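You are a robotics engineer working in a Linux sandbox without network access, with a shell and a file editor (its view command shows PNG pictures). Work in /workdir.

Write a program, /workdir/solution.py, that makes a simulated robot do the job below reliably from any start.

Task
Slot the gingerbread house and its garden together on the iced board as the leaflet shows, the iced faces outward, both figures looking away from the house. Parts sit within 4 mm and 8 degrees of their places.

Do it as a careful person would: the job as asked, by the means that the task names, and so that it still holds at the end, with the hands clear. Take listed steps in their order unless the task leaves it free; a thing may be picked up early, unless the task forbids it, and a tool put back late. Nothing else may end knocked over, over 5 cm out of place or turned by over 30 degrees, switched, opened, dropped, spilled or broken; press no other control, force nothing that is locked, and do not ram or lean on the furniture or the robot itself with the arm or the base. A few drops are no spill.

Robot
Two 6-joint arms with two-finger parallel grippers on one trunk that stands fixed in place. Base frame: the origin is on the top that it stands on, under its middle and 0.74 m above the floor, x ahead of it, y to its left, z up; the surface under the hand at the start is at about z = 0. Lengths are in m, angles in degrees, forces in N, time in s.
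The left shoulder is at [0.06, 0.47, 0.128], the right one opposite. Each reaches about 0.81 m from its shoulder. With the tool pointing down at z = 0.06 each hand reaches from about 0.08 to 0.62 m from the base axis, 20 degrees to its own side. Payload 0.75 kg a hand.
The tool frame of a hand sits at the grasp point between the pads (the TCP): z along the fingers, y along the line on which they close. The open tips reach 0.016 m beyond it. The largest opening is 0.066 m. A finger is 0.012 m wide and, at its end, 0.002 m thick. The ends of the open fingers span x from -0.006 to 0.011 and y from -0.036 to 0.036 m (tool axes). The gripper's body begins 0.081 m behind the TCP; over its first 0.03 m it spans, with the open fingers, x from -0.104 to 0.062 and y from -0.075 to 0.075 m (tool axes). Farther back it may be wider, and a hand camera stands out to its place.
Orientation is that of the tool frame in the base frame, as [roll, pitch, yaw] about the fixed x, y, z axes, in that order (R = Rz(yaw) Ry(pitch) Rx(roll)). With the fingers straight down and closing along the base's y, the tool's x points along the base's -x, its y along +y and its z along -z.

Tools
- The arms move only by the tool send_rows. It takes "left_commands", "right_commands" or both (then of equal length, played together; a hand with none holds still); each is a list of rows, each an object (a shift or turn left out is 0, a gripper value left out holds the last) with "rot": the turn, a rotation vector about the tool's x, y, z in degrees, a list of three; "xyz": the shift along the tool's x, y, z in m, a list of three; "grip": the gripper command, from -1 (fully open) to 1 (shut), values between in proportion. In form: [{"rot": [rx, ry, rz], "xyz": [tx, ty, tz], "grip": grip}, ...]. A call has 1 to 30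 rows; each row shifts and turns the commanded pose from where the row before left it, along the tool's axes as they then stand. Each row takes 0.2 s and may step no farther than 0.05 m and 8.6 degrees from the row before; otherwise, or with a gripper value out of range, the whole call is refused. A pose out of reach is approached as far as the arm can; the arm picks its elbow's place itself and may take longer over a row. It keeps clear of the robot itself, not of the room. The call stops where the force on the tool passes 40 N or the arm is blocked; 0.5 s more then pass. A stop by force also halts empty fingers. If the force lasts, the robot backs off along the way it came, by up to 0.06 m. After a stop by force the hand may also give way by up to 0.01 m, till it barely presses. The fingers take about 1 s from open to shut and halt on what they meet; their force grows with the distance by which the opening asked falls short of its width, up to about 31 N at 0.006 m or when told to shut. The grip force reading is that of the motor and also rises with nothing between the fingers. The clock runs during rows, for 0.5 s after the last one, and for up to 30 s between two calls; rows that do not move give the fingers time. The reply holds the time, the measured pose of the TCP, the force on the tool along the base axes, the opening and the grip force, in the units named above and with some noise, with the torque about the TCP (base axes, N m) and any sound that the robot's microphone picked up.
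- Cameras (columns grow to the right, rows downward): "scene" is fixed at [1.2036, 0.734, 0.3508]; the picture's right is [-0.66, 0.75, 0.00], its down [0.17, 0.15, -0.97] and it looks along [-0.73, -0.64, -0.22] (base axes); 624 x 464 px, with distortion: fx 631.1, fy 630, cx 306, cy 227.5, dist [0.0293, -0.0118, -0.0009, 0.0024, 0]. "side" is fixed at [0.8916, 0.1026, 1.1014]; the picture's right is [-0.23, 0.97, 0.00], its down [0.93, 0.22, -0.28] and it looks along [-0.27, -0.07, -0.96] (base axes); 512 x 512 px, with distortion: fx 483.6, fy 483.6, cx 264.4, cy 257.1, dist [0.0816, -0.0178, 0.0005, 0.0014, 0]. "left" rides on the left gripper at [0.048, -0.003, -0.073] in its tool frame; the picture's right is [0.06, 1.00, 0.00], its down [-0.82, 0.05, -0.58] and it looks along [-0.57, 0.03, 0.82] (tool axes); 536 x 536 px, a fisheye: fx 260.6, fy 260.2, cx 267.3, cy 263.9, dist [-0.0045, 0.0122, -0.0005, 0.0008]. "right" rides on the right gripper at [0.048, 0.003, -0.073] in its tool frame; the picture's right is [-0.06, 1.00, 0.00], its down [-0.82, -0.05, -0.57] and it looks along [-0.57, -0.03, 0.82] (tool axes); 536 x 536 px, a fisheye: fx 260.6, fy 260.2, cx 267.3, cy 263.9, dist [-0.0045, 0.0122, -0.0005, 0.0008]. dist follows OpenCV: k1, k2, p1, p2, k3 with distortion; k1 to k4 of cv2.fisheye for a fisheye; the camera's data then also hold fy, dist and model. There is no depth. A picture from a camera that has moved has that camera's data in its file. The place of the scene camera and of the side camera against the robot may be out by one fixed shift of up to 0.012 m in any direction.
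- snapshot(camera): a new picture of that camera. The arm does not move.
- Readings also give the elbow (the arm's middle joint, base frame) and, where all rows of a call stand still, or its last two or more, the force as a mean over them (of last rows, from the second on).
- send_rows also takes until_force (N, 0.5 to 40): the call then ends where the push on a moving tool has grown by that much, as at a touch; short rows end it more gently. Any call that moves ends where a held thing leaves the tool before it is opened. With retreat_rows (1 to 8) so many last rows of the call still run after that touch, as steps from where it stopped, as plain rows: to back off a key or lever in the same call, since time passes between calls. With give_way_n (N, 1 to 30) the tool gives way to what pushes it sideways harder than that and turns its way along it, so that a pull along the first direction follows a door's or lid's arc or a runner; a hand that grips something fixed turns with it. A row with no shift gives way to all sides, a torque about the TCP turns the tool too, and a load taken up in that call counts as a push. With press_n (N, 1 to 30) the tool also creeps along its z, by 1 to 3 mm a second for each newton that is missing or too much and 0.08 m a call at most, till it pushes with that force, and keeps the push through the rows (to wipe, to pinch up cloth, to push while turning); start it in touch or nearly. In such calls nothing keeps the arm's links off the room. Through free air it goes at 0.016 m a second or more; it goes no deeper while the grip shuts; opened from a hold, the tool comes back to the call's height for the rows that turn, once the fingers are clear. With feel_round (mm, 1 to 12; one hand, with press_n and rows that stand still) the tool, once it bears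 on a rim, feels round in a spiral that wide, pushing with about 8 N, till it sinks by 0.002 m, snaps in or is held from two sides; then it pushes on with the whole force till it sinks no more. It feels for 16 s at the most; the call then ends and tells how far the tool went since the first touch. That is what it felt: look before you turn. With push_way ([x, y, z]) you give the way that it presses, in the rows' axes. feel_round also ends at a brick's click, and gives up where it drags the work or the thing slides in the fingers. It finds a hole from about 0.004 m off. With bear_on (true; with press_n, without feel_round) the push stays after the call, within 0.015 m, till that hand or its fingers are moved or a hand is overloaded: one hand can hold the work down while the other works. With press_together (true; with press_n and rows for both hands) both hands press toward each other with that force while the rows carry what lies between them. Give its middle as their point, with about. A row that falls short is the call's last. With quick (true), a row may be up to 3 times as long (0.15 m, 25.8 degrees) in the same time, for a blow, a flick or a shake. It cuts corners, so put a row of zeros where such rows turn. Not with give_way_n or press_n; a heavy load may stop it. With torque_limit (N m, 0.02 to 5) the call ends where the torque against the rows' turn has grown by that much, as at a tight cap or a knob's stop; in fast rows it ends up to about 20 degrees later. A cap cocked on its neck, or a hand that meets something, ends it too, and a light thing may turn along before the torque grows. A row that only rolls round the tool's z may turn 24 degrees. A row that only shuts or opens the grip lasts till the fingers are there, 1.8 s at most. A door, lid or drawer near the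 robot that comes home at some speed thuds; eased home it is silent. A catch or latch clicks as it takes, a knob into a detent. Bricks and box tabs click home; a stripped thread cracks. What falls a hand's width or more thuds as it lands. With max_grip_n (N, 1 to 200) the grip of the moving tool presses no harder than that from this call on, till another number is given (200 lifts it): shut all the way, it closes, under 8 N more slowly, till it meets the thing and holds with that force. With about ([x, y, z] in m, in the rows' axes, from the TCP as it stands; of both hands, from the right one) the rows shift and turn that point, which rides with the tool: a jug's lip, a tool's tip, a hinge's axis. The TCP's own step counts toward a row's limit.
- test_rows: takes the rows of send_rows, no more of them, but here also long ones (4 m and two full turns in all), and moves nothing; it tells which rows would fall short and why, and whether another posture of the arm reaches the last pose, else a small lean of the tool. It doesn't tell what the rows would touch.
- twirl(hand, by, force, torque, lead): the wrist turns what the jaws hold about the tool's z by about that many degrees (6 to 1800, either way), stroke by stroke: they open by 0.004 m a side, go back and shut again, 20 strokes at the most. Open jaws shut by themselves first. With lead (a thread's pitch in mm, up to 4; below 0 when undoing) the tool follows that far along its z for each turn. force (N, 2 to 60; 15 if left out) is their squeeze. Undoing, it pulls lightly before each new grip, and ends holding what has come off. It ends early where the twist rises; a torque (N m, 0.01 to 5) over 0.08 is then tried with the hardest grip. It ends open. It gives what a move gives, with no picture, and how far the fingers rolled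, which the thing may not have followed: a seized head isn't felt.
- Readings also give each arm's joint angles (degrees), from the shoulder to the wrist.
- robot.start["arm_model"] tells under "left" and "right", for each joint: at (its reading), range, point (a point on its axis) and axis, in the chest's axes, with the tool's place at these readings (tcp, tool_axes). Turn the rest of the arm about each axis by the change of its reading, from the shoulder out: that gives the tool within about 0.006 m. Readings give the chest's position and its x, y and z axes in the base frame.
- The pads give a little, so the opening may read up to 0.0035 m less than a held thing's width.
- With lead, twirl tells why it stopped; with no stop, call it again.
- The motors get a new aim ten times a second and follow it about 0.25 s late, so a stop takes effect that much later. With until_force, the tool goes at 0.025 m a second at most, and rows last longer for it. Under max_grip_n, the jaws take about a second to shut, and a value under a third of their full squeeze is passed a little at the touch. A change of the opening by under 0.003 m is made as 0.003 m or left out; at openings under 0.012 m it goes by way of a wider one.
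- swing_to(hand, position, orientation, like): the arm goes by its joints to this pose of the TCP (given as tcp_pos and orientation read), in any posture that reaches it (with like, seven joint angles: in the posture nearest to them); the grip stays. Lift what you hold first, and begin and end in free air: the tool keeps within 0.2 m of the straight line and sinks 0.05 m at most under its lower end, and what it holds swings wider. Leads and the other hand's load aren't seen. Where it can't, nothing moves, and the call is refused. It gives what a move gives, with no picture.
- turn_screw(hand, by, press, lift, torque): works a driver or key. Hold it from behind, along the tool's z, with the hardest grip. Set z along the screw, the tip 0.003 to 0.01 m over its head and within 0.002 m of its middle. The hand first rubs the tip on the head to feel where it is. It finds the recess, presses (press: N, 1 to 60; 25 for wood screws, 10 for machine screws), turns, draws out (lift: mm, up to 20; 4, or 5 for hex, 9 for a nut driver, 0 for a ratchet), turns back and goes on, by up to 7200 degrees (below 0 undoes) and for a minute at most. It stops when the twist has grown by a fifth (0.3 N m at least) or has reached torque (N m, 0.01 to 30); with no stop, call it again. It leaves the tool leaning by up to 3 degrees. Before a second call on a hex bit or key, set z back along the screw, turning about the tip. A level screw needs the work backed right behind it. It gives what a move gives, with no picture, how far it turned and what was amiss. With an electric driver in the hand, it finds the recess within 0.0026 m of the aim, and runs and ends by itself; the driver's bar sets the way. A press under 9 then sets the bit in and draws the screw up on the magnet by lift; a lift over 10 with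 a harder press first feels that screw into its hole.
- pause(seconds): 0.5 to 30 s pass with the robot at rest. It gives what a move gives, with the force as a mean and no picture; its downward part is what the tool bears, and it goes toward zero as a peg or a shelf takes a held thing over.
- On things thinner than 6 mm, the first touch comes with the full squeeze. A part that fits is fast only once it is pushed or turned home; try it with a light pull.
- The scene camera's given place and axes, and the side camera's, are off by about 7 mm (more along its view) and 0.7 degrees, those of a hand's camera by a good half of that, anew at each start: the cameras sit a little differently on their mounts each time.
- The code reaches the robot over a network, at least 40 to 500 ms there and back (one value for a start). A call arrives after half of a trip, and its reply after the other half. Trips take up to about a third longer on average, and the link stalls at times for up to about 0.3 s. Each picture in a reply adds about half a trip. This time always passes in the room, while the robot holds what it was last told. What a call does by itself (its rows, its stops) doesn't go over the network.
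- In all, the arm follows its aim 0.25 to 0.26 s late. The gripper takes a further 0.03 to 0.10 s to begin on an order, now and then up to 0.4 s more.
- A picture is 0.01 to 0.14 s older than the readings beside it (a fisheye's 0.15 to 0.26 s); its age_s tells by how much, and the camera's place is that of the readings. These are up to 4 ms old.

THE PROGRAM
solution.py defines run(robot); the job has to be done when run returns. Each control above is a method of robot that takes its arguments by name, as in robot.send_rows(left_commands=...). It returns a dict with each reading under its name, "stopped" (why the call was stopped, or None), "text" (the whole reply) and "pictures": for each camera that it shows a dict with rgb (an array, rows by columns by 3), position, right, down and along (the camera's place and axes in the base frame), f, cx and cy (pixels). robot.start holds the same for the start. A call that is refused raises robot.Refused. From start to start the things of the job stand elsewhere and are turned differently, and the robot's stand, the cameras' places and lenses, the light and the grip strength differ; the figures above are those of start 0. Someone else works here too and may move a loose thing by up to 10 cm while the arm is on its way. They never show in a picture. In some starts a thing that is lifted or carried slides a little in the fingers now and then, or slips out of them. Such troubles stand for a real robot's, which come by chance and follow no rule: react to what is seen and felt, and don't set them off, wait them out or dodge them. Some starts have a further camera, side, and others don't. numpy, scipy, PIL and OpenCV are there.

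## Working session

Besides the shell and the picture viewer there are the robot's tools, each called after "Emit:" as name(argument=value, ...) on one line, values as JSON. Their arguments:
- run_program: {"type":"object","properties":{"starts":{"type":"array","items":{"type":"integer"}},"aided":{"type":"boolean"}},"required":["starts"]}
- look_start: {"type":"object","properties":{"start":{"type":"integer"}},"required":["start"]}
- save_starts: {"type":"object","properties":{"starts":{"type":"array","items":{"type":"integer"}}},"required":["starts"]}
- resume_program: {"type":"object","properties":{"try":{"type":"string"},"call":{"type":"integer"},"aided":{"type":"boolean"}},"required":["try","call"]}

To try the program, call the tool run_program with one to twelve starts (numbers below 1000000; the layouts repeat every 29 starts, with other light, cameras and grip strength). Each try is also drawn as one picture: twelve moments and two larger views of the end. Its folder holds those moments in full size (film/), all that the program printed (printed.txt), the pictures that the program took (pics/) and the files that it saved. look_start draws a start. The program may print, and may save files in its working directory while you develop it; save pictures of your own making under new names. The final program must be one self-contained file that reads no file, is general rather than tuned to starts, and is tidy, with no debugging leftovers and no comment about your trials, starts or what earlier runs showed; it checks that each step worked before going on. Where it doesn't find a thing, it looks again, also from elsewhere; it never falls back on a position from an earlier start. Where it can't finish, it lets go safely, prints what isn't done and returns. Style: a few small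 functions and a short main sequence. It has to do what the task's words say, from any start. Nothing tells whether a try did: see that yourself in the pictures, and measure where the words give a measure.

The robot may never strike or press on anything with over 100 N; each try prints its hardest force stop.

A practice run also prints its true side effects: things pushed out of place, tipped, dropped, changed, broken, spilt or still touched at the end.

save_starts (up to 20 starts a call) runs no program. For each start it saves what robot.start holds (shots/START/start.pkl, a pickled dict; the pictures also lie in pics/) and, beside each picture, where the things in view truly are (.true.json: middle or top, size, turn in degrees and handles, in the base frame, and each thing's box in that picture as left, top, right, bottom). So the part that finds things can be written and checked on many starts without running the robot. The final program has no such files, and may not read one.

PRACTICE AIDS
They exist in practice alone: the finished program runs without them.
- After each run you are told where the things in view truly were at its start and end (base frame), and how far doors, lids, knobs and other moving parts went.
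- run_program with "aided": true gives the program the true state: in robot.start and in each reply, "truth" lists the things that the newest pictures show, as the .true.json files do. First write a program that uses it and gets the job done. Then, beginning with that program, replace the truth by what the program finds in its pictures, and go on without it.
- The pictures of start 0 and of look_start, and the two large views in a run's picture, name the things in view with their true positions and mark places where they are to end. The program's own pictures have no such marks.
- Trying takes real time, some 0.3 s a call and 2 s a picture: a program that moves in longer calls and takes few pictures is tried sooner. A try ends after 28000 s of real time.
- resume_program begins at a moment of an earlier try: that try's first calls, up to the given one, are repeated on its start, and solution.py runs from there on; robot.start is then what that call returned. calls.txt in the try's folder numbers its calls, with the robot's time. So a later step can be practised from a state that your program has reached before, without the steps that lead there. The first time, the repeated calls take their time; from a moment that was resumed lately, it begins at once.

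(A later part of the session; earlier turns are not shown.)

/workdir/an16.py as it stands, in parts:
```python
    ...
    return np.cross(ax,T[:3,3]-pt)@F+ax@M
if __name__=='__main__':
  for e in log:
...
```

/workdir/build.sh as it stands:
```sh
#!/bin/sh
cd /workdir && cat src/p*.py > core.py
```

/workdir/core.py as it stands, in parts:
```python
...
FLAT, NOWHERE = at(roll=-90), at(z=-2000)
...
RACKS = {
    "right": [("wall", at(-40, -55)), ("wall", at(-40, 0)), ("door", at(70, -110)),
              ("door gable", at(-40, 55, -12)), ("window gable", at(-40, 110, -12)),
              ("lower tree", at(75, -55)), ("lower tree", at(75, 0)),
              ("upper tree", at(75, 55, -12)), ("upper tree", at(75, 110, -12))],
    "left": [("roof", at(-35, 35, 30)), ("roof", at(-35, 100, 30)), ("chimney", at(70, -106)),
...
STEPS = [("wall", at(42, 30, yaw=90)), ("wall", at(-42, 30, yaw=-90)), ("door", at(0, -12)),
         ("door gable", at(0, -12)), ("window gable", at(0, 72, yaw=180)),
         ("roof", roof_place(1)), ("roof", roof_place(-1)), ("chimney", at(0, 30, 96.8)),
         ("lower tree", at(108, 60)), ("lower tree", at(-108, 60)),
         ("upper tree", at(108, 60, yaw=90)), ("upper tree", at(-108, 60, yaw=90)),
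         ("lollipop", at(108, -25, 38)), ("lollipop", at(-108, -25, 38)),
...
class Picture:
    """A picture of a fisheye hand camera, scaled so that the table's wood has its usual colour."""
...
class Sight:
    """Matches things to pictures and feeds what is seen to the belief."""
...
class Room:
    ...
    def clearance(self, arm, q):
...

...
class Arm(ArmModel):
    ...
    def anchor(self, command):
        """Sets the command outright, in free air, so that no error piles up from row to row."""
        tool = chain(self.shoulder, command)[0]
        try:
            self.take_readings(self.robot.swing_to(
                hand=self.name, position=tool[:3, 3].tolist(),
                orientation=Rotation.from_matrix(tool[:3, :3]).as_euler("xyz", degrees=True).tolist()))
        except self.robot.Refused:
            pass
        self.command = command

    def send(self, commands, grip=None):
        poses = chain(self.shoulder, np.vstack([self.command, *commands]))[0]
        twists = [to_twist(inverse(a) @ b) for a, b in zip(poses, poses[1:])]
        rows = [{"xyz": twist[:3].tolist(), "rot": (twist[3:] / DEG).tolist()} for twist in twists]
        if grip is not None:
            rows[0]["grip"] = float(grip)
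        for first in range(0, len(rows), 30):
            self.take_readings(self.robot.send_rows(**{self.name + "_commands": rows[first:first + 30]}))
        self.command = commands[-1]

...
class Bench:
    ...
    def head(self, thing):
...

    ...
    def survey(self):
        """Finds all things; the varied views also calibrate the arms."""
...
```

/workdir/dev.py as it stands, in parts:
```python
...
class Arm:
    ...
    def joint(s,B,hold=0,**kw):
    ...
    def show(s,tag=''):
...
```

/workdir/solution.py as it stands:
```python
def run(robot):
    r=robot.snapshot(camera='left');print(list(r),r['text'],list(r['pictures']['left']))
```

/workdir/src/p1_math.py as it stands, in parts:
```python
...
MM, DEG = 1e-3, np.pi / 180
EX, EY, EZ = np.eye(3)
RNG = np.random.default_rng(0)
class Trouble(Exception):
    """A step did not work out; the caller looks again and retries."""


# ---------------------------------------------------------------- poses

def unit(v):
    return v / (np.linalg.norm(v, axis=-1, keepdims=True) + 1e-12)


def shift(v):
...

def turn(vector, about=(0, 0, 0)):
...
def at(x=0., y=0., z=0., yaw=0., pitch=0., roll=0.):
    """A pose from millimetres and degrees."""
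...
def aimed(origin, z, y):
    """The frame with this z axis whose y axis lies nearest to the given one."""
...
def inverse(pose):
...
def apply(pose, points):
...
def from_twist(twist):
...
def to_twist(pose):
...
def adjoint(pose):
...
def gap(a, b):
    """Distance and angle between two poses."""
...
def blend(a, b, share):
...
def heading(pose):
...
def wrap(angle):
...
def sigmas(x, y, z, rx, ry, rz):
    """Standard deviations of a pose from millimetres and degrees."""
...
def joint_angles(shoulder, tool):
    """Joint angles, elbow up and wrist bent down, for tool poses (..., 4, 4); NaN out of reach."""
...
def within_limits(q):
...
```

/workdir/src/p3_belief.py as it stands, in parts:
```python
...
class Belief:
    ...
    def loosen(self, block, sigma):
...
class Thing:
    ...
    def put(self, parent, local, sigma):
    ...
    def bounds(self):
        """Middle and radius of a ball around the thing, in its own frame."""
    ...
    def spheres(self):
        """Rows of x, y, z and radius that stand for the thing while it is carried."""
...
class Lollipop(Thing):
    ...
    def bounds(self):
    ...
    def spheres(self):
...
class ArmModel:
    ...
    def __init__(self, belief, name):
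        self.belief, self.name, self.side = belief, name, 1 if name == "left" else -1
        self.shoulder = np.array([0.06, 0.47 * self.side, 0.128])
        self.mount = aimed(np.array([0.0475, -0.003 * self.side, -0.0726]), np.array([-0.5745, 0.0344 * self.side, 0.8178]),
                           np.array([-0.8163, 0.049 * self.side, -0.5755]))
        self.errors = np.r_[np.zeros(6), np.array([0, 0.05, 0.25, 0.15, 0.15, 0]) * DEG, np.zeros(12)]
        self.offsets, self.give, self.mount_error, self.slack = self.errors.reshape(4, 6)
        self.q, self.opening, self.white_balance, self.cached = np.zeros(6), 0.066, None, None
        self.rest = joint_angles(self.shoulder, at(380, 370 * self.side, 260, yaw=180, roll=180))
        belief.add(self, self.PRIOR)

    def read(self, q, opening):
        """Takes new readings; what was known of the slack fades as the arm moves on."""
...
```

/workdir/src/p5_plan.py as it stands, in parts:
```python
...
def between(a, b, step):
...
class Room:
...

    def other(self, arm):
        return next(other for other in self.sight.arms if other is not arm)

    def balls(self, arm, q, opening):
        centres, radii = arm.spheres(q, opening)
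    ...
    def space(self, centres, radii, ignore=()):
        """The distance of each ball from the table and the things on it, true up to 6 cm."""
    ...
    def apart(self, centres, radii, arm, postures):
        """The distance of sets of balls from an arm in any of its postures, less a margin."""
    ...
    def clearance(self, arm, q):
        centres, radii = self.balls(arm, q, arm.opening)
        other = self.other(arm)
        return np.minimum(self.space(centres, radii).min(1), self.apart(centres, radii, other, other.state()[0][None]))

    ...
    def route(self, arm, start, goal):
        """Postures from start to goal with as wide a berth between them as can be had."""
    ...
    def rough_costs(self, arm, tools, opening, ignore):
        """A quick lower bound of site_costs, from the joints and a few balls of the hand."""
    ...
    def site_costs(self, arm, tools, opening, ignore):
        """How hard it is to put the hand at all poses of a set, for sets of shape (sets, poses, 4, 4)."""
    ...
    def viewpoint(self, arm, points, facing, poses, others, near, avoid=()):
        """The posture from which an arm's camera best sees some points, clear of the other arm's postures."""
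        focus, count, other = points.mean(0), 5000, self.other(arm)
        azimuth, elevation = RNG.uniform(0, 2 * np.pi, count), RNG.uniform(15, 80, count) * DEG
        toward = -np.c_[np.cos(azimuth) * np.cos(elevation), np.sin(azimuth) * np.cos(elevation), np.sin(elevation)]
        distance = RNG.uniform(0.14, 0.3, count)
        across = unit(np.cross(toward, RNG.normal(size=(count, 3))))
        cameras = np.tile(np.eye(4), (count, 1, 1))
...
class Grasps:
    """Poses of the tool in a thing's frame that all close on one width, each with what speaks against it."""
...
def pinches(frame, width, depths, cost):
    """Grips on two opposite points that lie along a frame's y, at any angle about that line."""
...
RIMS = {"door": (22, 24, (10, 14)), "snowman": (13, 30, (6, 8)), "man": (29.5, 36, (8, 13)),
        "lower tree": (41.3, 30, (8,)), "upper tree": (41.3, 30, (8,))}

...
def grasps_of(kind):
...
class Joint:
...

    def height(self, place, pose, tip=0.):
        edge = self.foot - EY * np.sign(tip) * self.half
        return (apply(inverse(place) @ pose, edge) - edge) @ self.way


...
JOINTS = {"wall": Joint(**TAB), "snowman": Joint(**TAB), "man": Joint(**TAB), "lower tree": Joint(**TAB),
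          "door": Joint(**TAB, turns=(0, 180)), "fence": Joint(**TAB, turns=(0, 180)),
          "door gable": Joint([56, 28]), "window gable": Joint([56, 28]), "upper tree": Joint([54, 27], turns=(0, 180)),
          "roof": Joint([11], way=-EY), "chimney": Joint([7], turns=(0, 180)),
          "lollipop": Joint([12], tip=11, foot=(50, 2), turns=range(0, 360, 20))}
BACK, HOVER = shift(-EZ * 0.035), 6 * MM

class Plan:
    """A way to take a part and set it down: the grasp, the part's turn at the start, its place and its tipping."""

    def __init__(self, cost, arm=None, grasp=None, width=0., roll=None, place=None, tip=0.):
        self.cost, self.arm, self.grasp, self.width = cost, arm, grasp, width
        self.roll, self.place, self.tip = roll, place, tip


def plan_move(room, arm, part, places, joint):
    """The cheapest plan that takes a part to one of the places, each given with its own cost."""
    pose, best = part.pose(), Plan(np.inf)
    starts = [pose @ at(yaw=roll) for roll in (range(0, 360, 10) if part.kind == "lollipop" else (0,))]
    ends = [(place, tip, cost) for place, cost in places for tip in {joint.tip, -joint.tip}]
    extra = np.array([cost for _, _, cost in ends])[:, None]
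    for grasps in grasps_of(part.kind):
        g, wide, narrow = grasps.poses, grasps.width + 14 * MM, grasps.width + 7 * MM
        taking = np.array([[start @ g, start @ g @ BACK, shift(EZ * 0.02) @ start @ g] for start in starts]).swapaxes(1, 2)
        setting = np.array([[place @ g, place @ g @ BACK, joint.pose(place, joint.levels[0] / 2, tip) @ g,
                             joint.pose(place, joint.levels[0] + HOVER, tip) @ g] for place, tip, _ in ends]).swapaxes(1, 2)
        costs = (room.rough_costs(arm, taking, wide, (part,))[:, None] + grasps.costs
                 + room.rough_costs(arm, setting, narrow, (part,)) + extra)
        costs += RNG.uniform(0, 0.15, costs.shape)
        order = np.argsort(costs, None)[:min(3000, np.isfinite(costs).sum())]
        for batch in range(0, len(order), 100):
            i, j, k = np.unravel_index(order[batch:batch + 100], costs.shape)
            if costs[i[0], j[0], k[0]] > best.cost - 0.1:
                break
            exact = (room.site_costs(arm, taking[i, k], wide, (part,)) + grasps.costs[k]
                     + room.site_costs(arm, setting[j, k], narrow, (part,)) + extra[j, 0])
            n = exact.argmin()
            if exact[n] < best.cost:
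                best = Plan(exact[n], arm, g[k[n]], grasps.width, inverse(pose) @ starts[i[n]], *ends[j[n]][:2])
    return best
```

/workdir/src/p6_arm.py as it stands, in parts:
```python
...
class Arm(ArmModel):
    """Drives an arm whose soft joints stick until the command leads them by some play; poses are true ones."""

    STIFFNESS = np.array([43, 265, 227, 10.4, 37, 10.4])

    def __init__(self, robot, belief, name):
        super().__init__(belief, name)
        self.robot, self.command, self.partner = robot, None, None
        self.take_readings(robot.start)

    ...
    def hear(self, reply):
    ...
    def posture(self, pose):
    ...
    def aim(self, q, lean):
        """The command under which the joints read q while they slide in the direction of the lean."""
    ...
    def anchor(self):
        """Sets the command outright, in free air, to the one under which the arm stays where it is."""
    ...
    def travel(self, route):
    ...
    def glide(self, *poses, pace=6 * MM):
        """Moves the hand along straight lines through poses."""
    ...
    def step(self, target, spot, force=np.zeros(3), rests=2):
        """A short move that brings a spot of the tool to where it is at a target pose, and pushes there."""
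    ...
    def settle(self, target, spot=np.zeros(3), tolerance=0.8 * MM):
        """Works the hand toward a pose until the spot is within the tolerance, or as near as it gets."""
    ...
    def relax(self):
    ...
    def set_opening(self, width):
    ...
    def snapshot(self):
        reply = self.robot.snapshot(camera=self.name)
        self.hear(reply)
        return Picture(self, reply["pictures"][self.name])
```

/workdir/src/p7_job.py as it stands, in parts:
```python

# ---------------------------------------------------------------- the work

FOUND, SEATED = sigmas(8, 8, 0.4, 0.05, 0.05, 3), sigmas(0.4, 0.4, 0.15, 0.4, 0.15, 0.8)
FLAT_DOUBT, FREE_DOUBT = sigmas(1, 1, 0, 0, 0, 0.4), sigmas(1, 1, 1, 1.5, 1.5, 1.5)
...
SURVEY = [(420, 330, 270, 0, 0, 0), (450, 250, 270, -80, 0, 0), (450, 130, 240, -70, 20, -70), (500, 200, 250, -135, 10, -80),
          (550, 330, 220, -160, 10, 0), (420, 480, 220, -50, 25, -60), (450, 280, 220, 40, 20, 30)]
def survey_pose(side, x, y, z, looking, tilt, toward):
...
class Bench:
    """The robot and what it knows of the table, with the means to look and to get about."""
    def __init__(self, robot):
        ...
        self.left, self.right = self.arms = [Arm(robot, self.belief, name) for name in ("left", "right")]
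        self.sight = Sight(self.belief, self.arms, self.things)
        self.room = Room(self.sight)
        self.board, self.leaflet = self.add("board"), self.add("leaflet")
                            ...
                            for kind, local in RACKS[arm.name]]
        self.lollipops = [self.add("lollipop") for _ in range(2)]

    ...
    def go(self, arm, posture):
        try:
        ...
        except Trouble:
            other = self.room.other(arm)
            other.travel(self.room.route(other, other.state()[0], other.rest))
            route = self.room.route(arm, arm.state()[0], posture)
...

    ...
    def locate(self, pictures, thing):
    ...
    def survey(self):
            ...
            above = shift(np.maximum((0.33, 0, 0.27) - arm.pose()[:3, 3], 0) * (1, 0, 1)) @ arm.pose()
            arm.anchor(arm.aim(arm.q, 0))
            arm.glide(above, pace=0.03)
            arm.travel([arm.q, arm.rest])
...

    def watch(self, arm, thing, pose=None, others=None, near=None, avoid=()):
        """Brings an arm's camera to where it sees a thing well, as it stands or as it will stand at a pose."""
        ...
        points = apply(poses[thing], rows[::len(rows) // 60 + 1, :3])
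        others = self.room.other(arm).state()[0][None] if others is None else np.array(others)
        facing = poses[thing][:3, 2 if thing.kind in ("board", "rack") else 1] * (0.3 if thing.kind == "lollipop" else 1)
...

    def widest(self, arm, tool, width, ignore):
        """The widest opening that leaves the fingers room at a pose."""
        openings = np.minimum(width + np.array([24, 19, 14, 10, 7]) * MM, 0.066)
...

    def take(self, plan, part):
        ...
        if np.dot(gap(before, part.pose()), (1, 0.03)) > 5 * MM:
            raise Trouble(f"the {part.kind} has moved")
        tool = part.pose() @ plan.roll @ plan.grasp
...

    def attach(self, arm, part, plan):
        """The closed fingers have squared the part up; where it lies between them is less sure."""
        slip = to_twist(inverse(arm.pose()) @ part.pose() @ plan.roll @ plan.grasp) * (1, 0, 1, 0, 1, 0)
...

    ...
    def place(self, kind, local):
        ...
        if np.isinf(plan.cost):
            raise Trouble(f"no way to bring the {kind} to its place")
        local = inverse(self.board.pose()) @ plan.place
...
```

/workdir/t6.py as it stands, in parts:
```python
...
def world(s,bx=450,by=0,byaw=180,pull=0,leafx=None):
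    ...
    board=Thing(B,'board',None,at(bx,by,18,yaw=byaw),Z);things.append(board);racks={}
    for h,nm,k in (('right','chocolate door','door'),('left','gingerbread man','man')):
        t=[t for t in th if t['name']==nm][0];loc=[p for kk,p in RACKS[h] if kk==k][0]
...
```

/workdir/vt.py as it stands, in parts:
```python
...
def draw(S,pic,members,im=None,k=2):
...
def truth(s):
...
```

View /workdir/start0/pics/000_side.png

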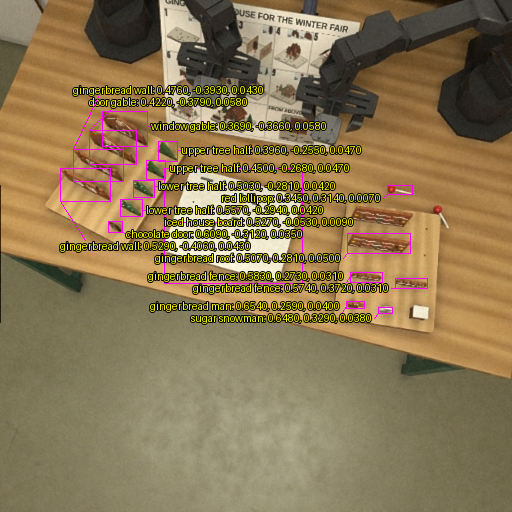

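```bash
cd /workdir && python - <<'EOF'
import re
p=open('src/p6_arm.py').read()
p=p.replace('''        reply = self.robot.snapshot(camera=self.name)
        self.hear(reply)
        return Picture(self, reply["pictures"][self.name])''','''        self.hear(self.robot.pause(seconds=0.5))
        return Picture(self, self.robot.snapshot(camera=self.name)["pictures"][self.name])''')
p=p.replace('''    STIFFNESS = np.array([43, 265, 227, 10.4, 37, 10.4])

    def __init__(self, robot, belief, name):
        super().__init__(belief, name)
        self.robot, self.command, self.partner = robot, None, None
''','''    STIFFNESS = np.array([43, 265, 227, 10.4, 37, 10.4])

    def __init__(self, robot, belief, name):
        super().__init__(belief, name)
        self.robot, self.command = robot, None
''')
open('src/p6_arm.py','w').write(p)
p=open('src/p3_belief.py').read()
p=p.replace("self.q, self.opening, self.white_balance, self.cached = np.zeros(6), 0.066, None, None","self.q, self.opening, self.white_balance, self.cached, self.partner = np.zeros(6), 0.066, None, None, None")
open('src/p3_belief.py','w').write(p)

p=open('src/p5_plan.py').read()
p=p.replace('''    def other(self, arm):
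        return next(other for other in self.sight.arms if other is not arm)

''','')
p=p.replace('''        other = self.other(arm)
        return np.minimum(self.space(centres, radii).min(1), self.apart(centres, radii, other, other.state()[0][None]))''','''        return np.minimum(self.space(centres, radii).min(1), self.apart(centres, radii, arm.partner, arm.partner.state()[0][None]))''')
p=p.replace("points.mean(0), 5000, self.other(arm)","points.mean(0), 5000, arm.partner")
i=p.index('class Plan:')
p=p[:i]+'''class Plan:
    """A way to take a part and set it down on a base.

    It holds the grasp and its width, the part's turn at the start, its pose on the base and how it is tipped.
    """

    def __init__(self, cost, arm=None, part=None, joint=None, base=None, grasp=None, width=0., roll=None, local=None, tip=0.):
        self.cost, self.arm, self.part, self.joint, self.base = cost, arm, part, joint, base
        self.grasp, self.width, self.roll, self.local, self.tip = grasp, width, roll, local, tip

    def place(self):
        return self.base.pose() @ self.local if self.base else self.local

    def hand(self, *state):
        """The tool's pose that holds the part in a state of its joint."""
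        return self.joint.pose(self.place(), *state) @ inverse(self.part.local)

    def offset(self, tip=0.):
        return self.joint.offset(self.place(), self.part.pose(), tip)


def plan_move(room, arm, part, joint, base, places):
    """The cheapest plan that takes a part to one of the places on the base."""
    pose, best, held = part.pose(), Plan(np.inf), part.parent is arm
    rolls = [at(yaw=roll) for roll in (range(0, 360, 10) if part.kind == "lollipop" and not held else (0,))]
    ends = [(place @ at(yaw=yaw), tip) for place in places for yaw in joint.turns for tip in {joint.tip, -joint.tip}]
    for grasps in [Grasps([inverse(part.local)], [0], arm.opening)] if held else grasps_of(part.kind):
        g, wide, narrow = grasps.poses, grasps.width + 14 * MM, grasps.width + 7 * MM
        taking = np.array([[tool, tool @ BACK, shift(EZ * 0.02) @ tool] for tool in (pose @ roll @ g for roll in rolls)]).swapaxes(1, 2)
        costs = np.zeros((1, 1, 1)) if held else room.rough_costs(arm, taking, wide, (part,))[:, None] + grasps.costs
        useful = np.isfinite(costs).any((0, 1))
        if not useful.any():
            continue
        g, taking, extra = g[useful], taking[:, useful], grasps.costs[useful]
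        setting = np.array([[place @ g, place @ g @ BACK, joint.pose(place, joint.levels[0] / 2, tip) @ g,
                             joint.pose(place, joint.levels[0] + HOVER, tip) @ g]
                            for place, tip in ((base.pose() @ local if base else local, tip) for local, tip in ends)]).swapaxes(1, 2)
        costs = costs[..., useful] + room.rough_costs(arm, setting, narrow, (part,))
        costs += RNG.uniform(0, 0.15, costs.shape)
        order = np.argsort(costs, None)[:min(3000, np.isfinite(costs).sum())]
        for batch in range(0, len(order), 100):
            i, j, k = np.unravel_index(order[batch:batch + 100], costs.shape)
            if costs[i[0], j[0], k[0]] > best.cost - 0.1:
                break
            exact = room.site_costs(arm, setting[j, k], narrow, (part,)) + extra[k]
            if not held:
                exact += room.site_costs(arm, taking[i, k], wide, (part,))
            n = exact.argmin()
            if exact[n] < best.cost:
                best = Plan(exact[n], arm, part, joint, base, g[k[n]], grasps.width, rolls[i[n]], *ends[j[n]])
    return best


# ---------------------------------------------------------------- shifting the board (states are x, y and yaw * SWING)

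SWING = 0.14

# One finger goes into an empty slot and the other outside the board's edge.
BRIDGES = [(at(x, slot), pinches(at(x, middle, -4), width, (2,), cost), lean * DEG)
           for half, slot, middle, width, lean, cost in ((95, -90, -101.7, 16.6, 46, 0), (108, 60, 86.7, 46.6, 23, 0.3))
           for x in (-half, half)]


def board_pose(state):
    return shift((state[0], state[1], 18 * MM)) @ turn(EZ * state[2] / SWING)


def board_state(pose):
    return np.array([pose[0, 3], pose[1, 3], heading(pose) * SWING])


def board_room(room, yaws):
    """Spots on the table, and how far the board stays from other things there as it turns through the yaws."""
    points = np.vstack([apply(thing.pose() @ slab.frame, slab.edges[::5, 0]) for thing in room.things
                        for slab in thing.shape if thing.parent is None and thing.kind != "board"])
    points = points[(np.abs(points[:, 2] - 0.01) < 0.015) & (np.abs(points[:, 1]) < 0.36)]
    spots = np.stack(np.meshgrid(np.arange(0.4, 0.56, 0.005), np.arange(-0.14, 0.14, 0.005)), -1).reshape(-1, 2)
    gaps = np.full(len(spots), np.inf)
    for yaw in yaws:
        beyond = np.abs((points[:, :2] - spots[:, None]) @ turn(EZ * yaw)[:2, :2]) - (0.128, 0.098)
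        gaps = np.minimum(gaps, (np.linalg.norm(np.maximum(beyond, 0), axis=-1) + np.minimum(beyond.max(-1), 0)).min(1) - 12 * MM)
    return spots, gaps


def free_state(room, x, y, yaw):
    """The state of the board with this yaw that lies nearest to a wished spot and leaves some room."""
    spots, gaps = board_room(room, [yaw * DEG])
    return np.r_[spots[np.argmax(np.minimum(gaps, 12 * MM) - 0.1 * np.linalg.norm(spots - (x * MM, y * MM), axis=1))], yaw * DEG * SWING]


def board_path(room, start, goal):
    """States that take the board to a goal by way of the spot where it has most room to turn."""
    goal = np.r_[goal[:2], start[2] + wrap((goal[2] - start[2]) / SWING) * SWING]
    spots, gaps = board_room(room, between(start[2], goal[2], 0.02) / SWING)
    detours = np.linalg.norm(spots - start[:2], axis=1) + np.linalg.norm(spots - goal[:2], axis=1)
    pivot = spots[np.argmax(np.minimum(gaps, 20 * MM) - 0.08 * detours)]
    corners = [start, np.r_[pivot, start[2]], np.r_[pivot, goal[2]], goal]
    return np.vstack([start] + [between(a, b, 0.015)[1:] for a, b in zip(corners, corners[1:]) if np.abs(b - a).max() > 4 * MM])


def plan_stroke(room, board, path):
    """The arm, grasp and width that take the board farthest along a path, and the number of states they reach."""
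    family, poses, best = room.sight.family(board), np.array([board_pose(state) for state in path]), (0, None)
    for slot, grasps, lean in BRIDGES:
        if all(gap(part.local, slot)[0] > 0.02 for part in family[1:]):
            for arm in room.sight.arms:
                for g, cost in zip(grasps.poses, grasps.costs):
                    tools = np.stack([poses @ g, poses @ g @ BACK], 1)
                    if -g[2, 2] < np.cos(lean) or not within_limits(joint_angles(arm.shoulder, tools[0])).all():
                        continue
                    costs = np.maximum.accumulate(np.r_[room.site_costs(arm, tools[:1], grasps.width + 4 * MM, (board,)),
                                                        room.site_costs(arm, tools[1:], grasps.width + 4 * MM, family)])
                    merits = np.arange(len(path)) + 3 * (np.arange(len(path)) == len(path) - 1) - 2 * (costs + cost) + 6
                    reached = merits[1:].argmax() + 1
                    best = max(best, (merits[reached], (arm, g, grasps.width, reached + 1)), key=lambda entry: entry[0])
    if best[1] is None:
        raise Trouble("no grip on the board")
    return best[1]
'''
p=p.replace('''    def height(self, place, pose, tip=0.):
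        edge = self.foot - EY * np.sign(tip) * self.half
        return (apply(inverse(place) @ pose, edge) - edge) @ self.way
''','''    def offset(self, place, pose, tip):
        """The height of a pose over the place, and how far it lies aside (mm)."""
        edge = self.foot - EY * np.sign(tip) * self.half
        move = apply(inverse(place) @ pose, edge) - edge
        return move @ self.way, np.array([move @ EX, move @ np.cross(self.way, EX)]) / MM
''')
open('src/p5_plan.py','w').write(p)

p=open('src/p7_job.py').read()
p=p.replace('''        self.sight = Sight(self.belief, self.arms, self.things)
''','''        self.left.partner, self.right.partner = self.right, self.left
        self.sight = Sight(self.belief, self.arms, self.things)
''')
p=p.replace('''            other = self.room.other(arm)
            other.travel(self.room.route(other, other.state()[0], other.rest))''','''            arm.partner.travel(self.room.route(arm.partner, arm.partner.state()[0], arm.partner.rest))''')
p=p.replace("            arm.anchor(arm.aim(arm.q, 0))\n","            arm.anchor()\n")
p=p.replace("self.room.other(arm).state()[0][None]","arm.partner.state()[0][None]")
p=p.replace("# ---------------------------------------------------------------- the work","# ---------------------------------------------------------------- looking about")
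i=p.index('    def widest(')
p=p[:i].rstrip()+'\n'
p+='''
    def find(self, thing):
        """Searches for a thing that is not where it was, from one view after the other."""
        arms, pictures = sorted(self.arms, key=lambda arm: -arm.side * thing.pose()[1, 3]), []
        thing.put(None, NOWHERE, FOUND)
        for arm in arms:
            for view in SURVEY:
                self.go(arm, arm.posture(survey_pose(arm.side, *view)))
                pictures.append(self.look(arm)[0])
                if len(pictures) > 1 and self.locate(pictures[-2:], thing):
                    return
            self.go(arm, arm.rest)
        raise Trouble(f"the {thing.kind} is nowhere to be seen")
'''
open('src/p7_job.py','w').write(p)
EOF
cat > src/p8_work.py <<'EOF'


# ---------------------------------------------------------------- the work

# Where a part is tried again after it missed its opening, in mm beside the place where that is seen.
SCATTER = np.array([(0, 0), (0, 0), (0, 1), (0, -1), (1.5, 0), (-1.5, 0), (0, 2), (0, -2), (2.5, 1), (-2.5, -1)])

# Where the board lies best for each kind of part: x and y in mm, and yaw.
WISHES = {kind: wish for wish, kinds in {
    (430, -10, 182): ("wall", "door", "door gable", "window gable", "roof", "chimney"),
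    (440, 0, 140): ("lower tree", "upper tree"),
    (440, 40, 217): ("lollipop", "snowman", "man", "fence")}.items() for kind in kinds}


class Builder(Bench):
    """Takes parts, fits them and shifts the board into reach."""

    def widest(self, arm, tool, width, ignore):
        """The widest opening that leaves the fingers room at a pose."""
        openings = np.minimum(width + np.array([24, 19, 14, 10, 7]) * MM, 0.066)
        q = np.array([arm.posture(tool), arm.posture(tool @ blend(np.eye(4), BACK, 0.5))])
        gaps = [self.room.space(*arm.spheres(q, opening), ignore).min() for opening in openings]
        return openings[np.argmax(np.minimum(np.array(gaps) + 1 * MM, (openings - width) / 2) + 0.05 * openings)]

    def grip(self, arm, thing, grasp, width):
        """Closes the fingers on a thing after a last look at it."""
        before, opening = thing.pose(), arm.opening
        self.go(arm, arm.posture(before @ grasp @ BACK))
        self.look(arm)
        if np.dot(gap(before @ grasp, thing.pose() @ grasp), (1, 0.03)) > 8 * MM:
            raise Trouble(f"the {thing.kind} has moved")
        tool = thing.pose() @ grasp
        arm.settle(tool @ BACK, tolerance=1.5 * MM)
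        arm.glide(tool @ blend(np.eye(4), BACK, 0.25))
        arm.settle(tool @ blend(np.eye(4), BACK, 0.25))
        arm.settle(tool, tolerance=0.7 * MM)
        arm.set_opening(0)
        if not -3.5 * MM < arm.opening - width < 2 * MM:
            self.release(arm, opening)
            raise Trouble(f"the fingers missed the {thing.kind}")

    def release(self, arm, opening):
        arm.relax()
        arm.set_opening(opening)
        arm.glide(arm.pose() @ BACK)

    def take(self, plan):
        arm, part, before = plan.arm, plan.part, plan.part.pose()
        tool = before @ plan.roll @ plan.grasp
        self.go_empty(arm, self.widest(arm, tool, plan.width, (part,)))
        self.watch(arm, part, near=arm.posture(tool @ BACK))
        if part not in self.look(arm)[1]:
            raise Missing(part)
        if np.dot(gap(before, part.pose()), (1, 0.03)) > 8 * MM:
            raise Trouble(f"the {part.kind} has moved")
        self.grip(arm, part, plan.roll @ plan.grasp, plan.width)
        self.attach(plan)
        arm.glide(shift(EZ * 0.024) @ arm.pose())

    def go_empty(self, arm, opening):
        arm.set_opening(opening)

    def attach(self, plan):
        """The closed fingers have squared the part up; where it lies between them is less sure."""
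        arm, part = plan.arm, plan.part
        slip = to_twist(inverse(arm.pose()) @ part.pose() @ plan.roll @ plan.grasp) * (1, 0, 1, 0, 1, 0)
        part.put(arm, from_twist(slip) @ inverse(plan.grasp), np.zeros(6))
        self.doubt_grasp(plan, 1)

    def doubt_grasp(self, plan, scale):
        doubt = sigmas(1.2, 0.25, 1.2, 0.3, 2.5, 0.3) if plan.width < 10 * MM else sigmas(1.2, 0.4, 1.2, 2, 4, 2)
        spread = adjoint(inverse(plan.part.local)) * doubt * scale
        self.belief.covariance[np.ix_(plan.part.block, plan.part.block)] += spread @ spread.T

    def inspect(self, plan):
        """Both cameras see how the part lies in the fingers and where its base is."""
        seen = self.look(plan.arm.partner)[1] | self.look(plan.arm)[1]
        for thing in (plan.base, plan.part):
            if thing and thing not in seen:
                raise Missing(thing)

    def bring(self, plan):
        """Holds the part over its place, with the other hand's camera on it."""
        arm, hover = plan.arm, plan.hand(plan.joint.levels[0] + HOVER, plan.tip)
        hover = shift(EZ * 0.014 + unit((arm.shoulder - hover[:3, 3]) * (1, 1, 0)) * 0.005) @ hover
        postures = [arm.posture(tool) for tool in (hover, plan.hand(0), plan.hand(0) @ BACK)]
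        self.go(arm, postures[0])
        self.watch(arm.partner, plan.part, hover @ plan.part.local, postures)
        self.inspect(plan)

    def engage(self, plan, level, aside):
        """Lowers the part to where edges meet and tells whether it passes; a tipped foot is slid into its opening."""
        arm, tip, spot = plan.arm, plan.tip, apply(plan.part.local, plan.joint.foot)
        aside = aside + (0, np.sign(tip) * plan.joint.half / MM / 2)
        while plan.offset(tip)[0] > level + 15 * MM:
            height = plan.offset(tip)[0]
            arm.step(plan.hand(max(height - 12 * MM, level + 10 * MM), tip, aside), spot)
            if plan.offset(tip)[0] > height - 2 * MM:
                return False
        arm.settle(plan.hand(level + 4 * MM, tip, aside), spot)
        arm.step(plan.hand(level - 5 * MM, tip, aside), spot)
        for force in (0.4, 0.8, 1.2) if tip else (0,):
            if plan.offset(tip)[0] > level - 3 * MM:
                push = -np.sign(tip) * force * plan.place()[:3, 1]
                arm.step(arm.pose(), spot, push)
                arm.step(arm.pose(), spot, push - 3 * plan.place()[:3, :3] @ plan.joint.way)
        return plan.offset(tip)[0] < level - 3 * MM

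    def press_home(self, plan):
        """Sets the engaged part upright and pushes it down to its seat."""
        arm, spot = plan.arm, apply(plan.part.local, plan.joint.foot)
        height, aside = plan.offset(plan.tip)
        if plan.tip:
            arm.step(plan.hand(height - 1 * MM, 0, aside), spot)
        for _ in range(7):
            height, aside = plan.offset()
            arm.step(plan.hand(max(height - 9 * MM, -4 * MM), 0, aside), spot)
            if plan.offset()[0] < 1 * MM:
                break
        return plan.offset()[0] < 2.5 * MM

    def fit(self, plan):
        """Takes the part through its joint; after a miss it is lifted clear and looked at again."""
        levels = plan.joint.levels
        for aside in SCATTER:
            if all(self.engage(plan, level, aside) for level in levels) and self.press_home(plan):
                return
            plan.arm.relax()
            plan.arm.glide(plan.hand(levels[0] + 2 * HOVER, plan.tip, plan.offset(plan.tip)[1]))
            self.doubt_grasp(plan, 0.5)
            if plan.base:
                self.belief.loosen(plan.base.block, FLAT_DOUBT * 2)
            self.inspect(plan)
        raise Trouble(f"the {plan.part.kind} does not go into its place")

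    def let_go(self, plan):
        """Releases the part and makes sure that it sits where it should."""
        arm, part, base = plan.arm, plan.part, plan.base
        sunk, aside = plan.offset()
        opening = self.widest(arm, arm.pose(), plan.width, (part,))
        part.put(None, plan.joint.pose(plan.place(), max(sunk, 0), 0, aside), FREE_DOUBT)
        self.release(arm, opening)
        if base:
            self.belief.loosen(base.block, FLAT_DOUBT * 2)
        if part not in self.look(arm.partner)[1] | self.look(arm)[1]:
            raise Missing(part)
        if base:
            middle = shift(part.bounds()[0])
            distance, angle = gap(plan.place() @ middle, part.pose() @ middle)
            if distance > 3 * MM or angle > 6 * DEG:
                raise Trouble(f"the {part.kind} does not sit in its place")
            part.put(base, plan.local, SEATED)

    def carry_out(self, plan):
        if plan.part.parent is not plan.arm:
            self.take(plan)
        self.bring(plan)
        self.fit(plan)
        self.let_go(plan)

    def stroke(self, path):
        """Pinches the board and draws it along a path as far as that grip reaches."""
        board = self.board
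        arm, grasp, width, count = plan_stroke(self.room, board, path)
        arm.set_opening(width + 4.5 * MM)
        self.grip(arm, board, grasp, width)
        try:
            for states in np.split(path[1:count], range(2, count - 2, 4)):
                hold = inverse(board.pose()) @ arm.pose()
                hold[2] = grasp[2]
                hold = aimed(hold[:3, 3], hold[:3, 2], hold[:3, 1] * (1, 1, 0))
                arm.glide(*[board_pose(state) @ hold for state in states], pace=8 * MM)
                board.put(None, board_pose(board_state(arm.pose() @ inverse(hold))), sigmas(2, 2, 0.3, 0.05, 0.05, 0.3))
                swing = adjoint(shift(hold[:3, 3]))[:, 5] * 4 * DEG
                self.belief.covariance[np.ix_(board.block, board.block)] += np.outer(swing, swing)
                if board not in self.look(arm)[1]:
                    raise Missing(board)
        finally:
            self.release(arm, width + 4.5 * MM)
            self.belief.loosen(board.block, FLAT_DOUBT * 3)
        self.look(arm)

    def shift_board(self, goal):
        for _ in range(8):
            if np.dot(gap(self.board.pose(), board_pose(goal)), (1, SWING)) < 16 * MM:
                return
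            self.stroke(board_path(self.room, board_state(self.board.pose()), goal))

    def best_plan(self, parts, place):
        return min((plan_move(self.room, arm, part, JOINTS[part.kind], self.board, [place]) for part in parts
                    for arm in self.arms if part.parent is not arm.partner), key=lambda plan: plan.cost)

    def best_state(self, parts, place):
        """The state of the board, near the wished one, in which a part is placed most easily, and that cost."""
        (x, y, yaw), now, best = WISHES[parts[0].kind], self.board.local, (np.inf, None)
        for change in (0, 15, -15, 30, -30, 50, -50):
            if best[0] > GOOD + 0.02 * abs(change):
                state = free_state(self.room, x, y, yaw + change)
                self.board.local = board_pose(state)
                best = min(best, (self.best_plan(parts, place).cost + 0.02 * abs(change), state), key=lambda entry: entry[0])
        self.board.local = now
        return best

    def loose_parts(self, kind, place):
        """The parts that could go to a place: only the one in a hand or at that place, if there is one."""
        parts = [part for part in self.things if part.kind == kind and part.parent is not self.board]
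        return [part for part in parts if part.parent in self.arms
                or gap(part.pose(), self.board.pose() @ place)[0] < 0.04] or parts

    def place(self, kind, place):
        parts = self.loose_parts(kind, place)
        plan = self.best_plan(parts, place)
        if plan.cost > GOOD and parts[0].parent not in self.arms:
            cost, state = self.best_state(parts, place)
            if cost < plan.cost - 0.7:
                self.shift_board(state)
                plan = self.best_plan(parts, place)
        if np.isinf(plan.cost):
            raise Trouble(f"no way to bring the {kind} to its place")
        self.carry_out(plan)


GOOD = 2.5
EOF
python - <<'EOF'
p=open('/workdir/src/p1_math.py').read()
p=p.replace('''    """A step did not work out; the caller looks again and retries."""
''','''    """A step did not work out; the caller looks again and retries."""


class Missing(Trouble):
    def __init__(self, thing):
        super().__init__(f"the {thing.kind} is not seen where it should be")
        self.thing = thing
''')
open('/workdir/src/p1_math.py','w').write(p)
EOF
cat > fake.py <<'EOF'
"""kinematic stand-in for the robot: tests planning logic only"""
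import sys,pickle,time,traceback
from vt import *
class FakeRobot:
    def __init__(s,n): s.start=pickle.load(open(f'/workdir/shots/{n%29}/start.pkl','rb'))
CNT={'calls':0,'looks':0}
def patch():
    def drive(a,goals,pace,rests=0): a.read(goals[-1].copy(),a.opening);CNT['calls']+=1
    def so(a,w): a.read(a.q,w if w>0 else a.expect)
    Arm.drive=drive;Arm.anchor=lambda a:None;Arm.set_opening=so
    def look(b,arm):
        CNT['looks']+=1;return None,set(b.things)
    Bench.look=look
    g=Builder.grip
    def grip(b,arm,thing,grasp,width): arm.expect=width-0.001;return g(b,arm,thing,grasp,width)
    Builder.grip=grip
    c=Builder.carry_out
    def co(b,plan):
        LOG.append('%s%s:%.1f%s'%(plan.part.kind[:3]+plan.part.kind[-1],plan.arm.name[0].upper(),plan.cost,('r' if plan.width>.01 and plan.part.kind not in('chimney','lollipop') else '')+('' if plan.base is b.board else 'P')));c(b,plan)
    Builder.carry_out=co
    st=Builder.stroke
    def stroke(b,path):
        st(b,path);s=board_state(b.board.pose());LOG.append('[%.0f,%.0f,%.0f]'%(s[0]/MM,s[1]/MM,s[2]/SWING/DEG%360))
    Builder.stroke=stroke
LOG=[]
def bench(s,pose=None):
    b=Builder(FakeRobot(s));th=truth(s)
    for a in b.arms:
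        a.errors[:]=0;a.read(a.rest,0.066);a.command=a.rest
    t=[t for t in th if 'board' in t['name']][0]
    b.board.local=at(t['centre'][0]*1e3,t['centre'][1]*1e3,18,yaw=t['yaw']) if pose is None else at(pose[0],pose[1],18,yaw=pose[2])
    for a,nm,k in ((b.right,'chocolate door','door'),(b.left,'gingerbread man','man')):
        u=[t for t in th if t['name']==nm][0];loc=[p for kk,p in RACKS[a.name] if kk==k][0]
        b.racks[a].local=at(u['centre'][0]*1e3,u['centre'][1]*1e3,20,yaw=u['yaw'])@inverse(loc)
    b.leaflet.local=at(min(285,t['centre'][0]*1e3-185),0,0,yaw=90)
    for l,x in zip(b.lollipops,(300,400)): l.local=at(x,560,10,yaw=180,pitch=80.8)
    return b
if __name__=='__main__':
  patch()
  for s in map(int,sys.argv[1:]):
    b=bench(s);LOG.clear();t0=time.time()
    for kind,local in STEPS:
        try: b.place(kind,local)
        except Trouble as e:
            LOG.append('!!'+str(e))
            for p in b.loose_parts(kind,local)[:1]: p.put(b.board,local,SEATED)
            for a in b.arms: a.read(a.rest,0.066)
    print(s,'%.0fs'%(time.time()-t0),' '.join(LOG),flush=True)
EOF
./build.sh && time python fake.py 0
```

```text
0 35s wallR:0.1 wallR:1.3 doorR:0.4 dooeR:0.2 wineR:1.2 roofL:0.5 [483,-28,197] [460,-15,197] roofL:2.5 chiyL:0.4 loweR:0.0 [470,-5,140] loweR:0.5 uppeR:1.2 uppeR:1.2 lolpL:1.7 [470,25,217] lolpL:3.5 snonL:2.5 !!no way to bring the man to its place feneL:0.0 feneL:0.0
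real	0m35.835s
user	0m38.849s
sys	0m0.499s
```

```bash
cd /workdir && cat > src/p9_main.py <<'EOF'

    def recover(self, trouble):
        """Lifts the hands clear and brings what is believed up to date."""
        for arm in self.arms:
            if self.room.clearance(arm, arm.state()[0][None])[0] < 10 * MM:
                arm.glide(shift(EZ * 0.03) @ arm.pose())
        if isinstance(trouble, Missing) and trouble.thing.parent not in self.arms:
            self.find(self.head(trouble.thing))


def build(builder, kind, place):
    """Tries a step of the leaflet until it is done or all tries are spent."""
    trouble = None
    for _ in range(5):
        try:
            if trouble:
                builder.recover(trouble)
            builder.place(kind, place)
            return True
        except Trouble as caught:
            print(caught)
            trouble = caught
    return False


def run(robot):
    builder = Builder(robot)
    builder.survey()
    for number, (kind, place) in enumerate(STEPS):
        if not build(builder, kind, place):
            print("Not done:", ", ".join(kind for kind, _ in STEPS[number:]))
            break
    for arm in builder.arms:
        builder.go(arm, arm.rest)
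EOF
python - <<'EOF'
p=open('/workdir/src/p8_work.py').read()
p=p.replace("\n\nGOOD = 2.5\n","")
p=p.replace("# Where the board lies best","GOOD = 2.5\n\n# Where the board lies best")
open('/workdir/src/p8_work.py','w').write(p)
EOF
cat > dbg.py <<'EOF'
"""debug hooks around core (development only)"""
import sys,pickle,time,traceback,os
sys.path.insert(0,'/workdir')
from core import *
import core,dev,vt
np.set_printoptions(precision=1,suppress=True,linewidth=200)
G={'n':0,'calls':0,'t0':time.time()}
def L(*a):
    with open('log.txt','a') as f: print(*a,file=f)
def tw(T): t=to_twist(T);return '[%.1f %.1f %.1f | %.1f %.1f %.1f]'%(*(t[:3]/MM),*(t[3:]/DEG))
def bs(b): s=board_state(b.board.pose());return '(%.0f,%.0f,%.0f)'%(s[0]/MM,s[1]/MM,s[2]/SWING/DEG%360)
def wrap_method(cls,name,before=None,after=None):
    f=getattr(cls,name)
    def g(self,*a,**k):
        if before: before(self,*a,**k)
        r=f(self,*a,**k)
        if after: after(self,r,*a,**k)
        return r
    setattr(cls,name,g)
def state(b):
    ix=lambda p: None if p is None else p.name if isinstance(p,ArmModel) else b.things.index(p)
    return {'things':[(t.kind,ix(t.parent),None if t.local is NOWHERE else t.local.copy()) for t in b.things],'arms':[(a.errors.copy(),a.q,a.opening,a.white_balance,a.command) for a in b.arms],'cov':np.float32(b.belief.covariance)}
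def restore(b,s):
    for t,(k,p,l) in zip(b.things,s['things']):
        t.parent=None if p is None else getattr(b,p) if isinstance(p,str) else b.things[p];t.local=NOWHERE if l is None else l
    for a,(e,q,o,w,c) in zip(b.arms,s['arms']): a.errors[:]=e;a.q,a.opening,a.white_balance,a.command,a.cached=q,o,w,c,None
    b.belief.covariance=np.float64(s['cov'])
def after_snap(a,r):
    G['n']+=1;b=G['b']
    pickle.dump((state(b),a.name,G['raw']),open('look%03d.pkl'%G['n'],'wb'))
_P=Picture.__init__
def P(self,arm,data): G['raw']=data;_P(self,arm,data)
Picture.__init__=P
wrap_method(Arm,'snapshot',after=after_snap)
def after_look(b,r,arm):
    pic,seen=r;o=''
    for h in b.things:
        if b.head(h) is h and h.local is not NOWHERE:
            f=b.sight.family(h);n=sum(x.edges_seen for x in f)
            if n>=12: o+=' %s%s:%d/%d'%('' if h in seen else '!',h.kind[:6],100*sum(x.support*x.edges_seen for x in f)/n,n)
    L('   look %d %s%s'%(G['n'],arm.name[0],o))
wrap_method(Bench,'look',after=after_look)
def after_init(b,r,robot):
    G['b']=b
    for name in ('send_rows','swing_to','pause','snapshot'):
        def mk(f):
            def g(**k): G['calls']+=1;r=f(**k);G['time']=r.get('time_s',G.get('time'));return r
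            return g
        try: setattr(robot,name,mk(getattr(robot,name)))
        except Exception as e: L('nowrap',e)
wrap_method(Bench,'__init__',after=after_init)
def after_send(a,r,*x,**k):
    if G.get('trace'): G['trace'](a)
wrap_method(Arm,'send',after=after_send)
def before_fit(b,plan):
    L('   inhand',tw(plan.part.local@plan.grasp),'q',plan.arm.q/DEG);G['eng']=0
    def tr(a):
        h,s=plan.offset(plan.tip);L('      h %.1f aside %s rot'%(h/MM,s),to_twist(inverse(plan.place())@plan.part.pose())[3:]/DEG)
    G['trace']=tr
def end_trace(*a,**k): G['trace']=None
wrap_method(Builder,'fit',before=before_fit)
def after_eng(b,r,plan,level,aside): G['eng']+=not r;L('    engage %.0f'%(level/MM),aside,r)
wrap_method(Builder,'engage',after=after_eng)
wrap_method(Builder,'press_home',after=lambda b,r,p:L('    home',r))
wrap_method(Builder,'let_go',before=end_trace)
def before_co(b,plan):
    G['trace']=None;L('MOVE',plan.part.kind,plan.arm.name,'cost %.1f width %.0f lean %.0f tip %d'%(plan.cost,plan.width/MM,np.arccos(-plan.grasp[2,2])/DEG,plan.tip),'grasp at',plan.grasp[:3,3]/MM,'board',bs(b),'call',G['calls'],'t %.0f'%(time.time()-G['t0']))
def after_co(b,r,plan):
    L('DONE',plan.part.kind,'misses',G['eng'],'seen at',G.get('seat'));G.setdefault('sum',[]).append('%s%s'%(plan.part.kind[:2],G['eng'] or ''))
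wrap_method(Builder,'carry_out',before=before_co,after=after_co)
def before_put(t,parent,local,sigma):
    if isinstance(parent,Thing): G['seat']=tw(inverse(parent.pose()@local)@t.pose())
wrap_method(Thing,'put',before=before_put)
def before_grip(b,arm,thing,grasp,width): G['g0']=thing.pose()
def after_grip(b,r,arm,thing,grasp,width): L('   grip',thing.kind,'w %.1f'%(arm.opening/MM),'err',tw(inverse(thing.pose()@grasp)@arm.pose()),'q',arm.q/DEG)
wrap_method(Builder,'grip',before=before_grip,after=after_grip)
def before_stroke(b,path):
    G['trace']=None;L('STROKE',bs(b),'to',path[-1]/(MM,MM,SWING*DEG),'n',len(path),'call',G['calls']);G['trace']=lambda a:L('      board',bs(b))
def after_stroke(b,r,path): G['trace']=None;L('   stroke end',bs(b));G.setdefault('sum',[]).append('S')
wrap_method(Builder,'stroke',before=before_stroke,after=after_stroke)
def before_rec(b,trouble):
    G['trace']=None;L('TROUBLE',trouble,'call',G['calls'],' <'.join('%s'%f.name for f in traceback.extract_tb(trouble.__traceback__)[::-1] if f.name!='g'))
wrap_method(Builder,'recover',before=before_rec)
def after_survey(b,r): L('SURVEY',[(t.kind,np.round(t.pose()[:3,3]*1e3).tolist(),round(heading(t.pose())/DEG)) for t in b.things if t.parent is None])
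wrap_method(Bench,'survey',after=after_survey)
def finish():
    print(' '.join(G.get('sum',[])),'| calls',G['calls'],'looks',G['n'],'real %.0f'%(time.time()-G['t0']),'cpu %.0f'%time.process_time())
    pickle.dump(state(G['b']),open('end.pkl','wb'))
EOF
cat > show.py <<'EOF'
"""python show.py RUN N [N..]: look pictures with the model drawn after matching -> w/show.png"""
import sys;from dbg import *
import fake
def load(run,n):
    s,name,raw=pickle.load(open(f'{run}/look{n:03d}.pkl','rb'));b=Builder(fake.FakeRobot(0));restore(b,s);a=getattr(b,name)
    a.snapshot=lambda:Picture(a,raw);return b,a
if __name__=='__main__':
    import dbg;dbg.L=print
    run=sorted(__import__('glob').glob('/workdir/runs/'+sys.argv[1]+'*'))[0];ims=[]
    for arg in sys.argv[2:]:
        n,*crop=map(int,arg.split(','));b,a=load(run,n);pic,seen=b.look(a)
        k=1 if not crop else max(1,536//crop[2]);im=vt.draw(b.sight,pic,[t for t in b.things if t.local is not NOWHERE],k=max(k,1)) if not os.environ.get('RAW') else cv2.resize(np.uint8(np.clip(pic.rgb*255,0,255)),None,fx=k,fy=k,interpolation=cv2.INTER_CUBIC)
        if crop: x,y,w=crop;im=cv2.resize(im[y*k:(y+w)*k,x*k:(x+w)*k],(536,536))
        ims.append(im)
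    while len(ims)>3 and len(ims)%3: ims.append(ims[0]*0)
    cv2.imwrite('/workdir/w/show.png',np.vstack([np.hstack(ims[i:i+3]) for i in range(0,len(ims),3)])[:,:,::-1])
EOF
cat > sol_dev.py <<'EOF'
import sys; sys.path.insert(0,'/workdir')
from dbg import *
def run(robot):
    try: core.run(robot)
    finally: finish()
EOF
./build.sh; cp sol_dev.py solution.py; python -c "import dbg"
```

```text
(no output)
```

Emit:
run_program(starts=[3])

```text
start 3: the program ran to its end; ended at 357 s after 211 calls; force stops 0; side effects: house door is still touched; picture: runs/023_start3/film.png
truly, at the start (base frame, m): iced house board middle [0.473, 0.002, 0.009], turned 165.0 degrees; chocolate door middle [0.546, -0.223, 0.035], turned 90.0 degrees; door gable middle [0.38, -0.333, 0.058], turned 90.0 degrees; window gable middle [0.325, -0.333, 0.058], turned 90.0 degrees; gingerbread man middle [0.559, 0.274, 0.04], turned 82.0 degrees; sugar snowman middle [0.568, 0.343, 0.038], turned 82.0 degrees; gingerbread wall middle [0.435, -0.333, 0.043], turned 90.0 degrees; lower tree half middle [0.436, -0.218, 0.042], turned 90.0 degrees; upper tree half middle [0.381, -0.218, 0.047], turned 90.0 degrees; gingerbread fence middle [0.492, 0.303, 0.031], turned 82.0 degrees; gingerbread wall middle [0.49, -0.333, 0.043], turned 90.0 degrees; lower tree half middle [0.491, -0.218, 0.042], turned 90.0 degrees; upper tree half middle [0.326, -0.218, 0.047], turned 90.0 degrees; gingerbread fence middle [0.505, 0.402, 0.031], turned 82.0 degrees; gingerbread roof middle [0.42, 0.328, 0.05], turned 82.0 degrees; red lollipop middle [0.301, 0.259, 0.007], turned -173.0 degrees
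truly, at the end (base frame, m): iced house board middle [0.412, 0.075, 0.009], turned -174.0 degrees; chocolate door middle [0.367, -0.369, 0.242], turned 0.0 degrees; door gable middle [0.38, -0.333, 0.058], turned 90.0 degrees; window gable middle [0.325, -0.333, 0.058], turned 90.0 degrees; gingerbread man middle [0.559, 0.274, 0.04], turned 82.0 degrees; sugar snowman middle [0.568, 0.343, 0.038], turned 82.0 degrees; gingerbread wall middle [0.457, 0.05, 0.041], turned 96.0 degrees; lower tree half middle [0.436, -0.218, 0.042], turned 90.0 degrees; upper tree half middle [0.381, -0.218, 0.047], turned 90.0 degrees; gingerbread fence middle [0.492, 0.303, 0.031], turned 82.0 degrees; gingerbread wall middle [0.374, 0.042, 0.041], turned -84.0 degrees; lower tree half middle [0.491, -0.218, 0.042], turned 90.0 degrees; upper tree half middle [0.326, -0.218, 0.047], turned 90.0 degrees; gingerbread fence middle [0.505, 0.402, 0.031], turned 82.0 degrees; gingerbread roof middle [0.42, 0.328, 0.05], turned 82.0 degrees; red lollipop middle [0.301, 0.259, 0.007], turned -173.0 degrees
the board is not seen where it should be
no way to bring the door to its place
no way to bring the door to its place
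no way to bring the door to its place
no way to bring the door to its place
Not done: door, door gable, window gable, roof, roof, chimney, lower tree, lower tree, upper tree, upper tree, lollipop, lollipop, snowman, man, fence, fence
wa wa S | calls 211 looks 36 real 161 cpu 19
```

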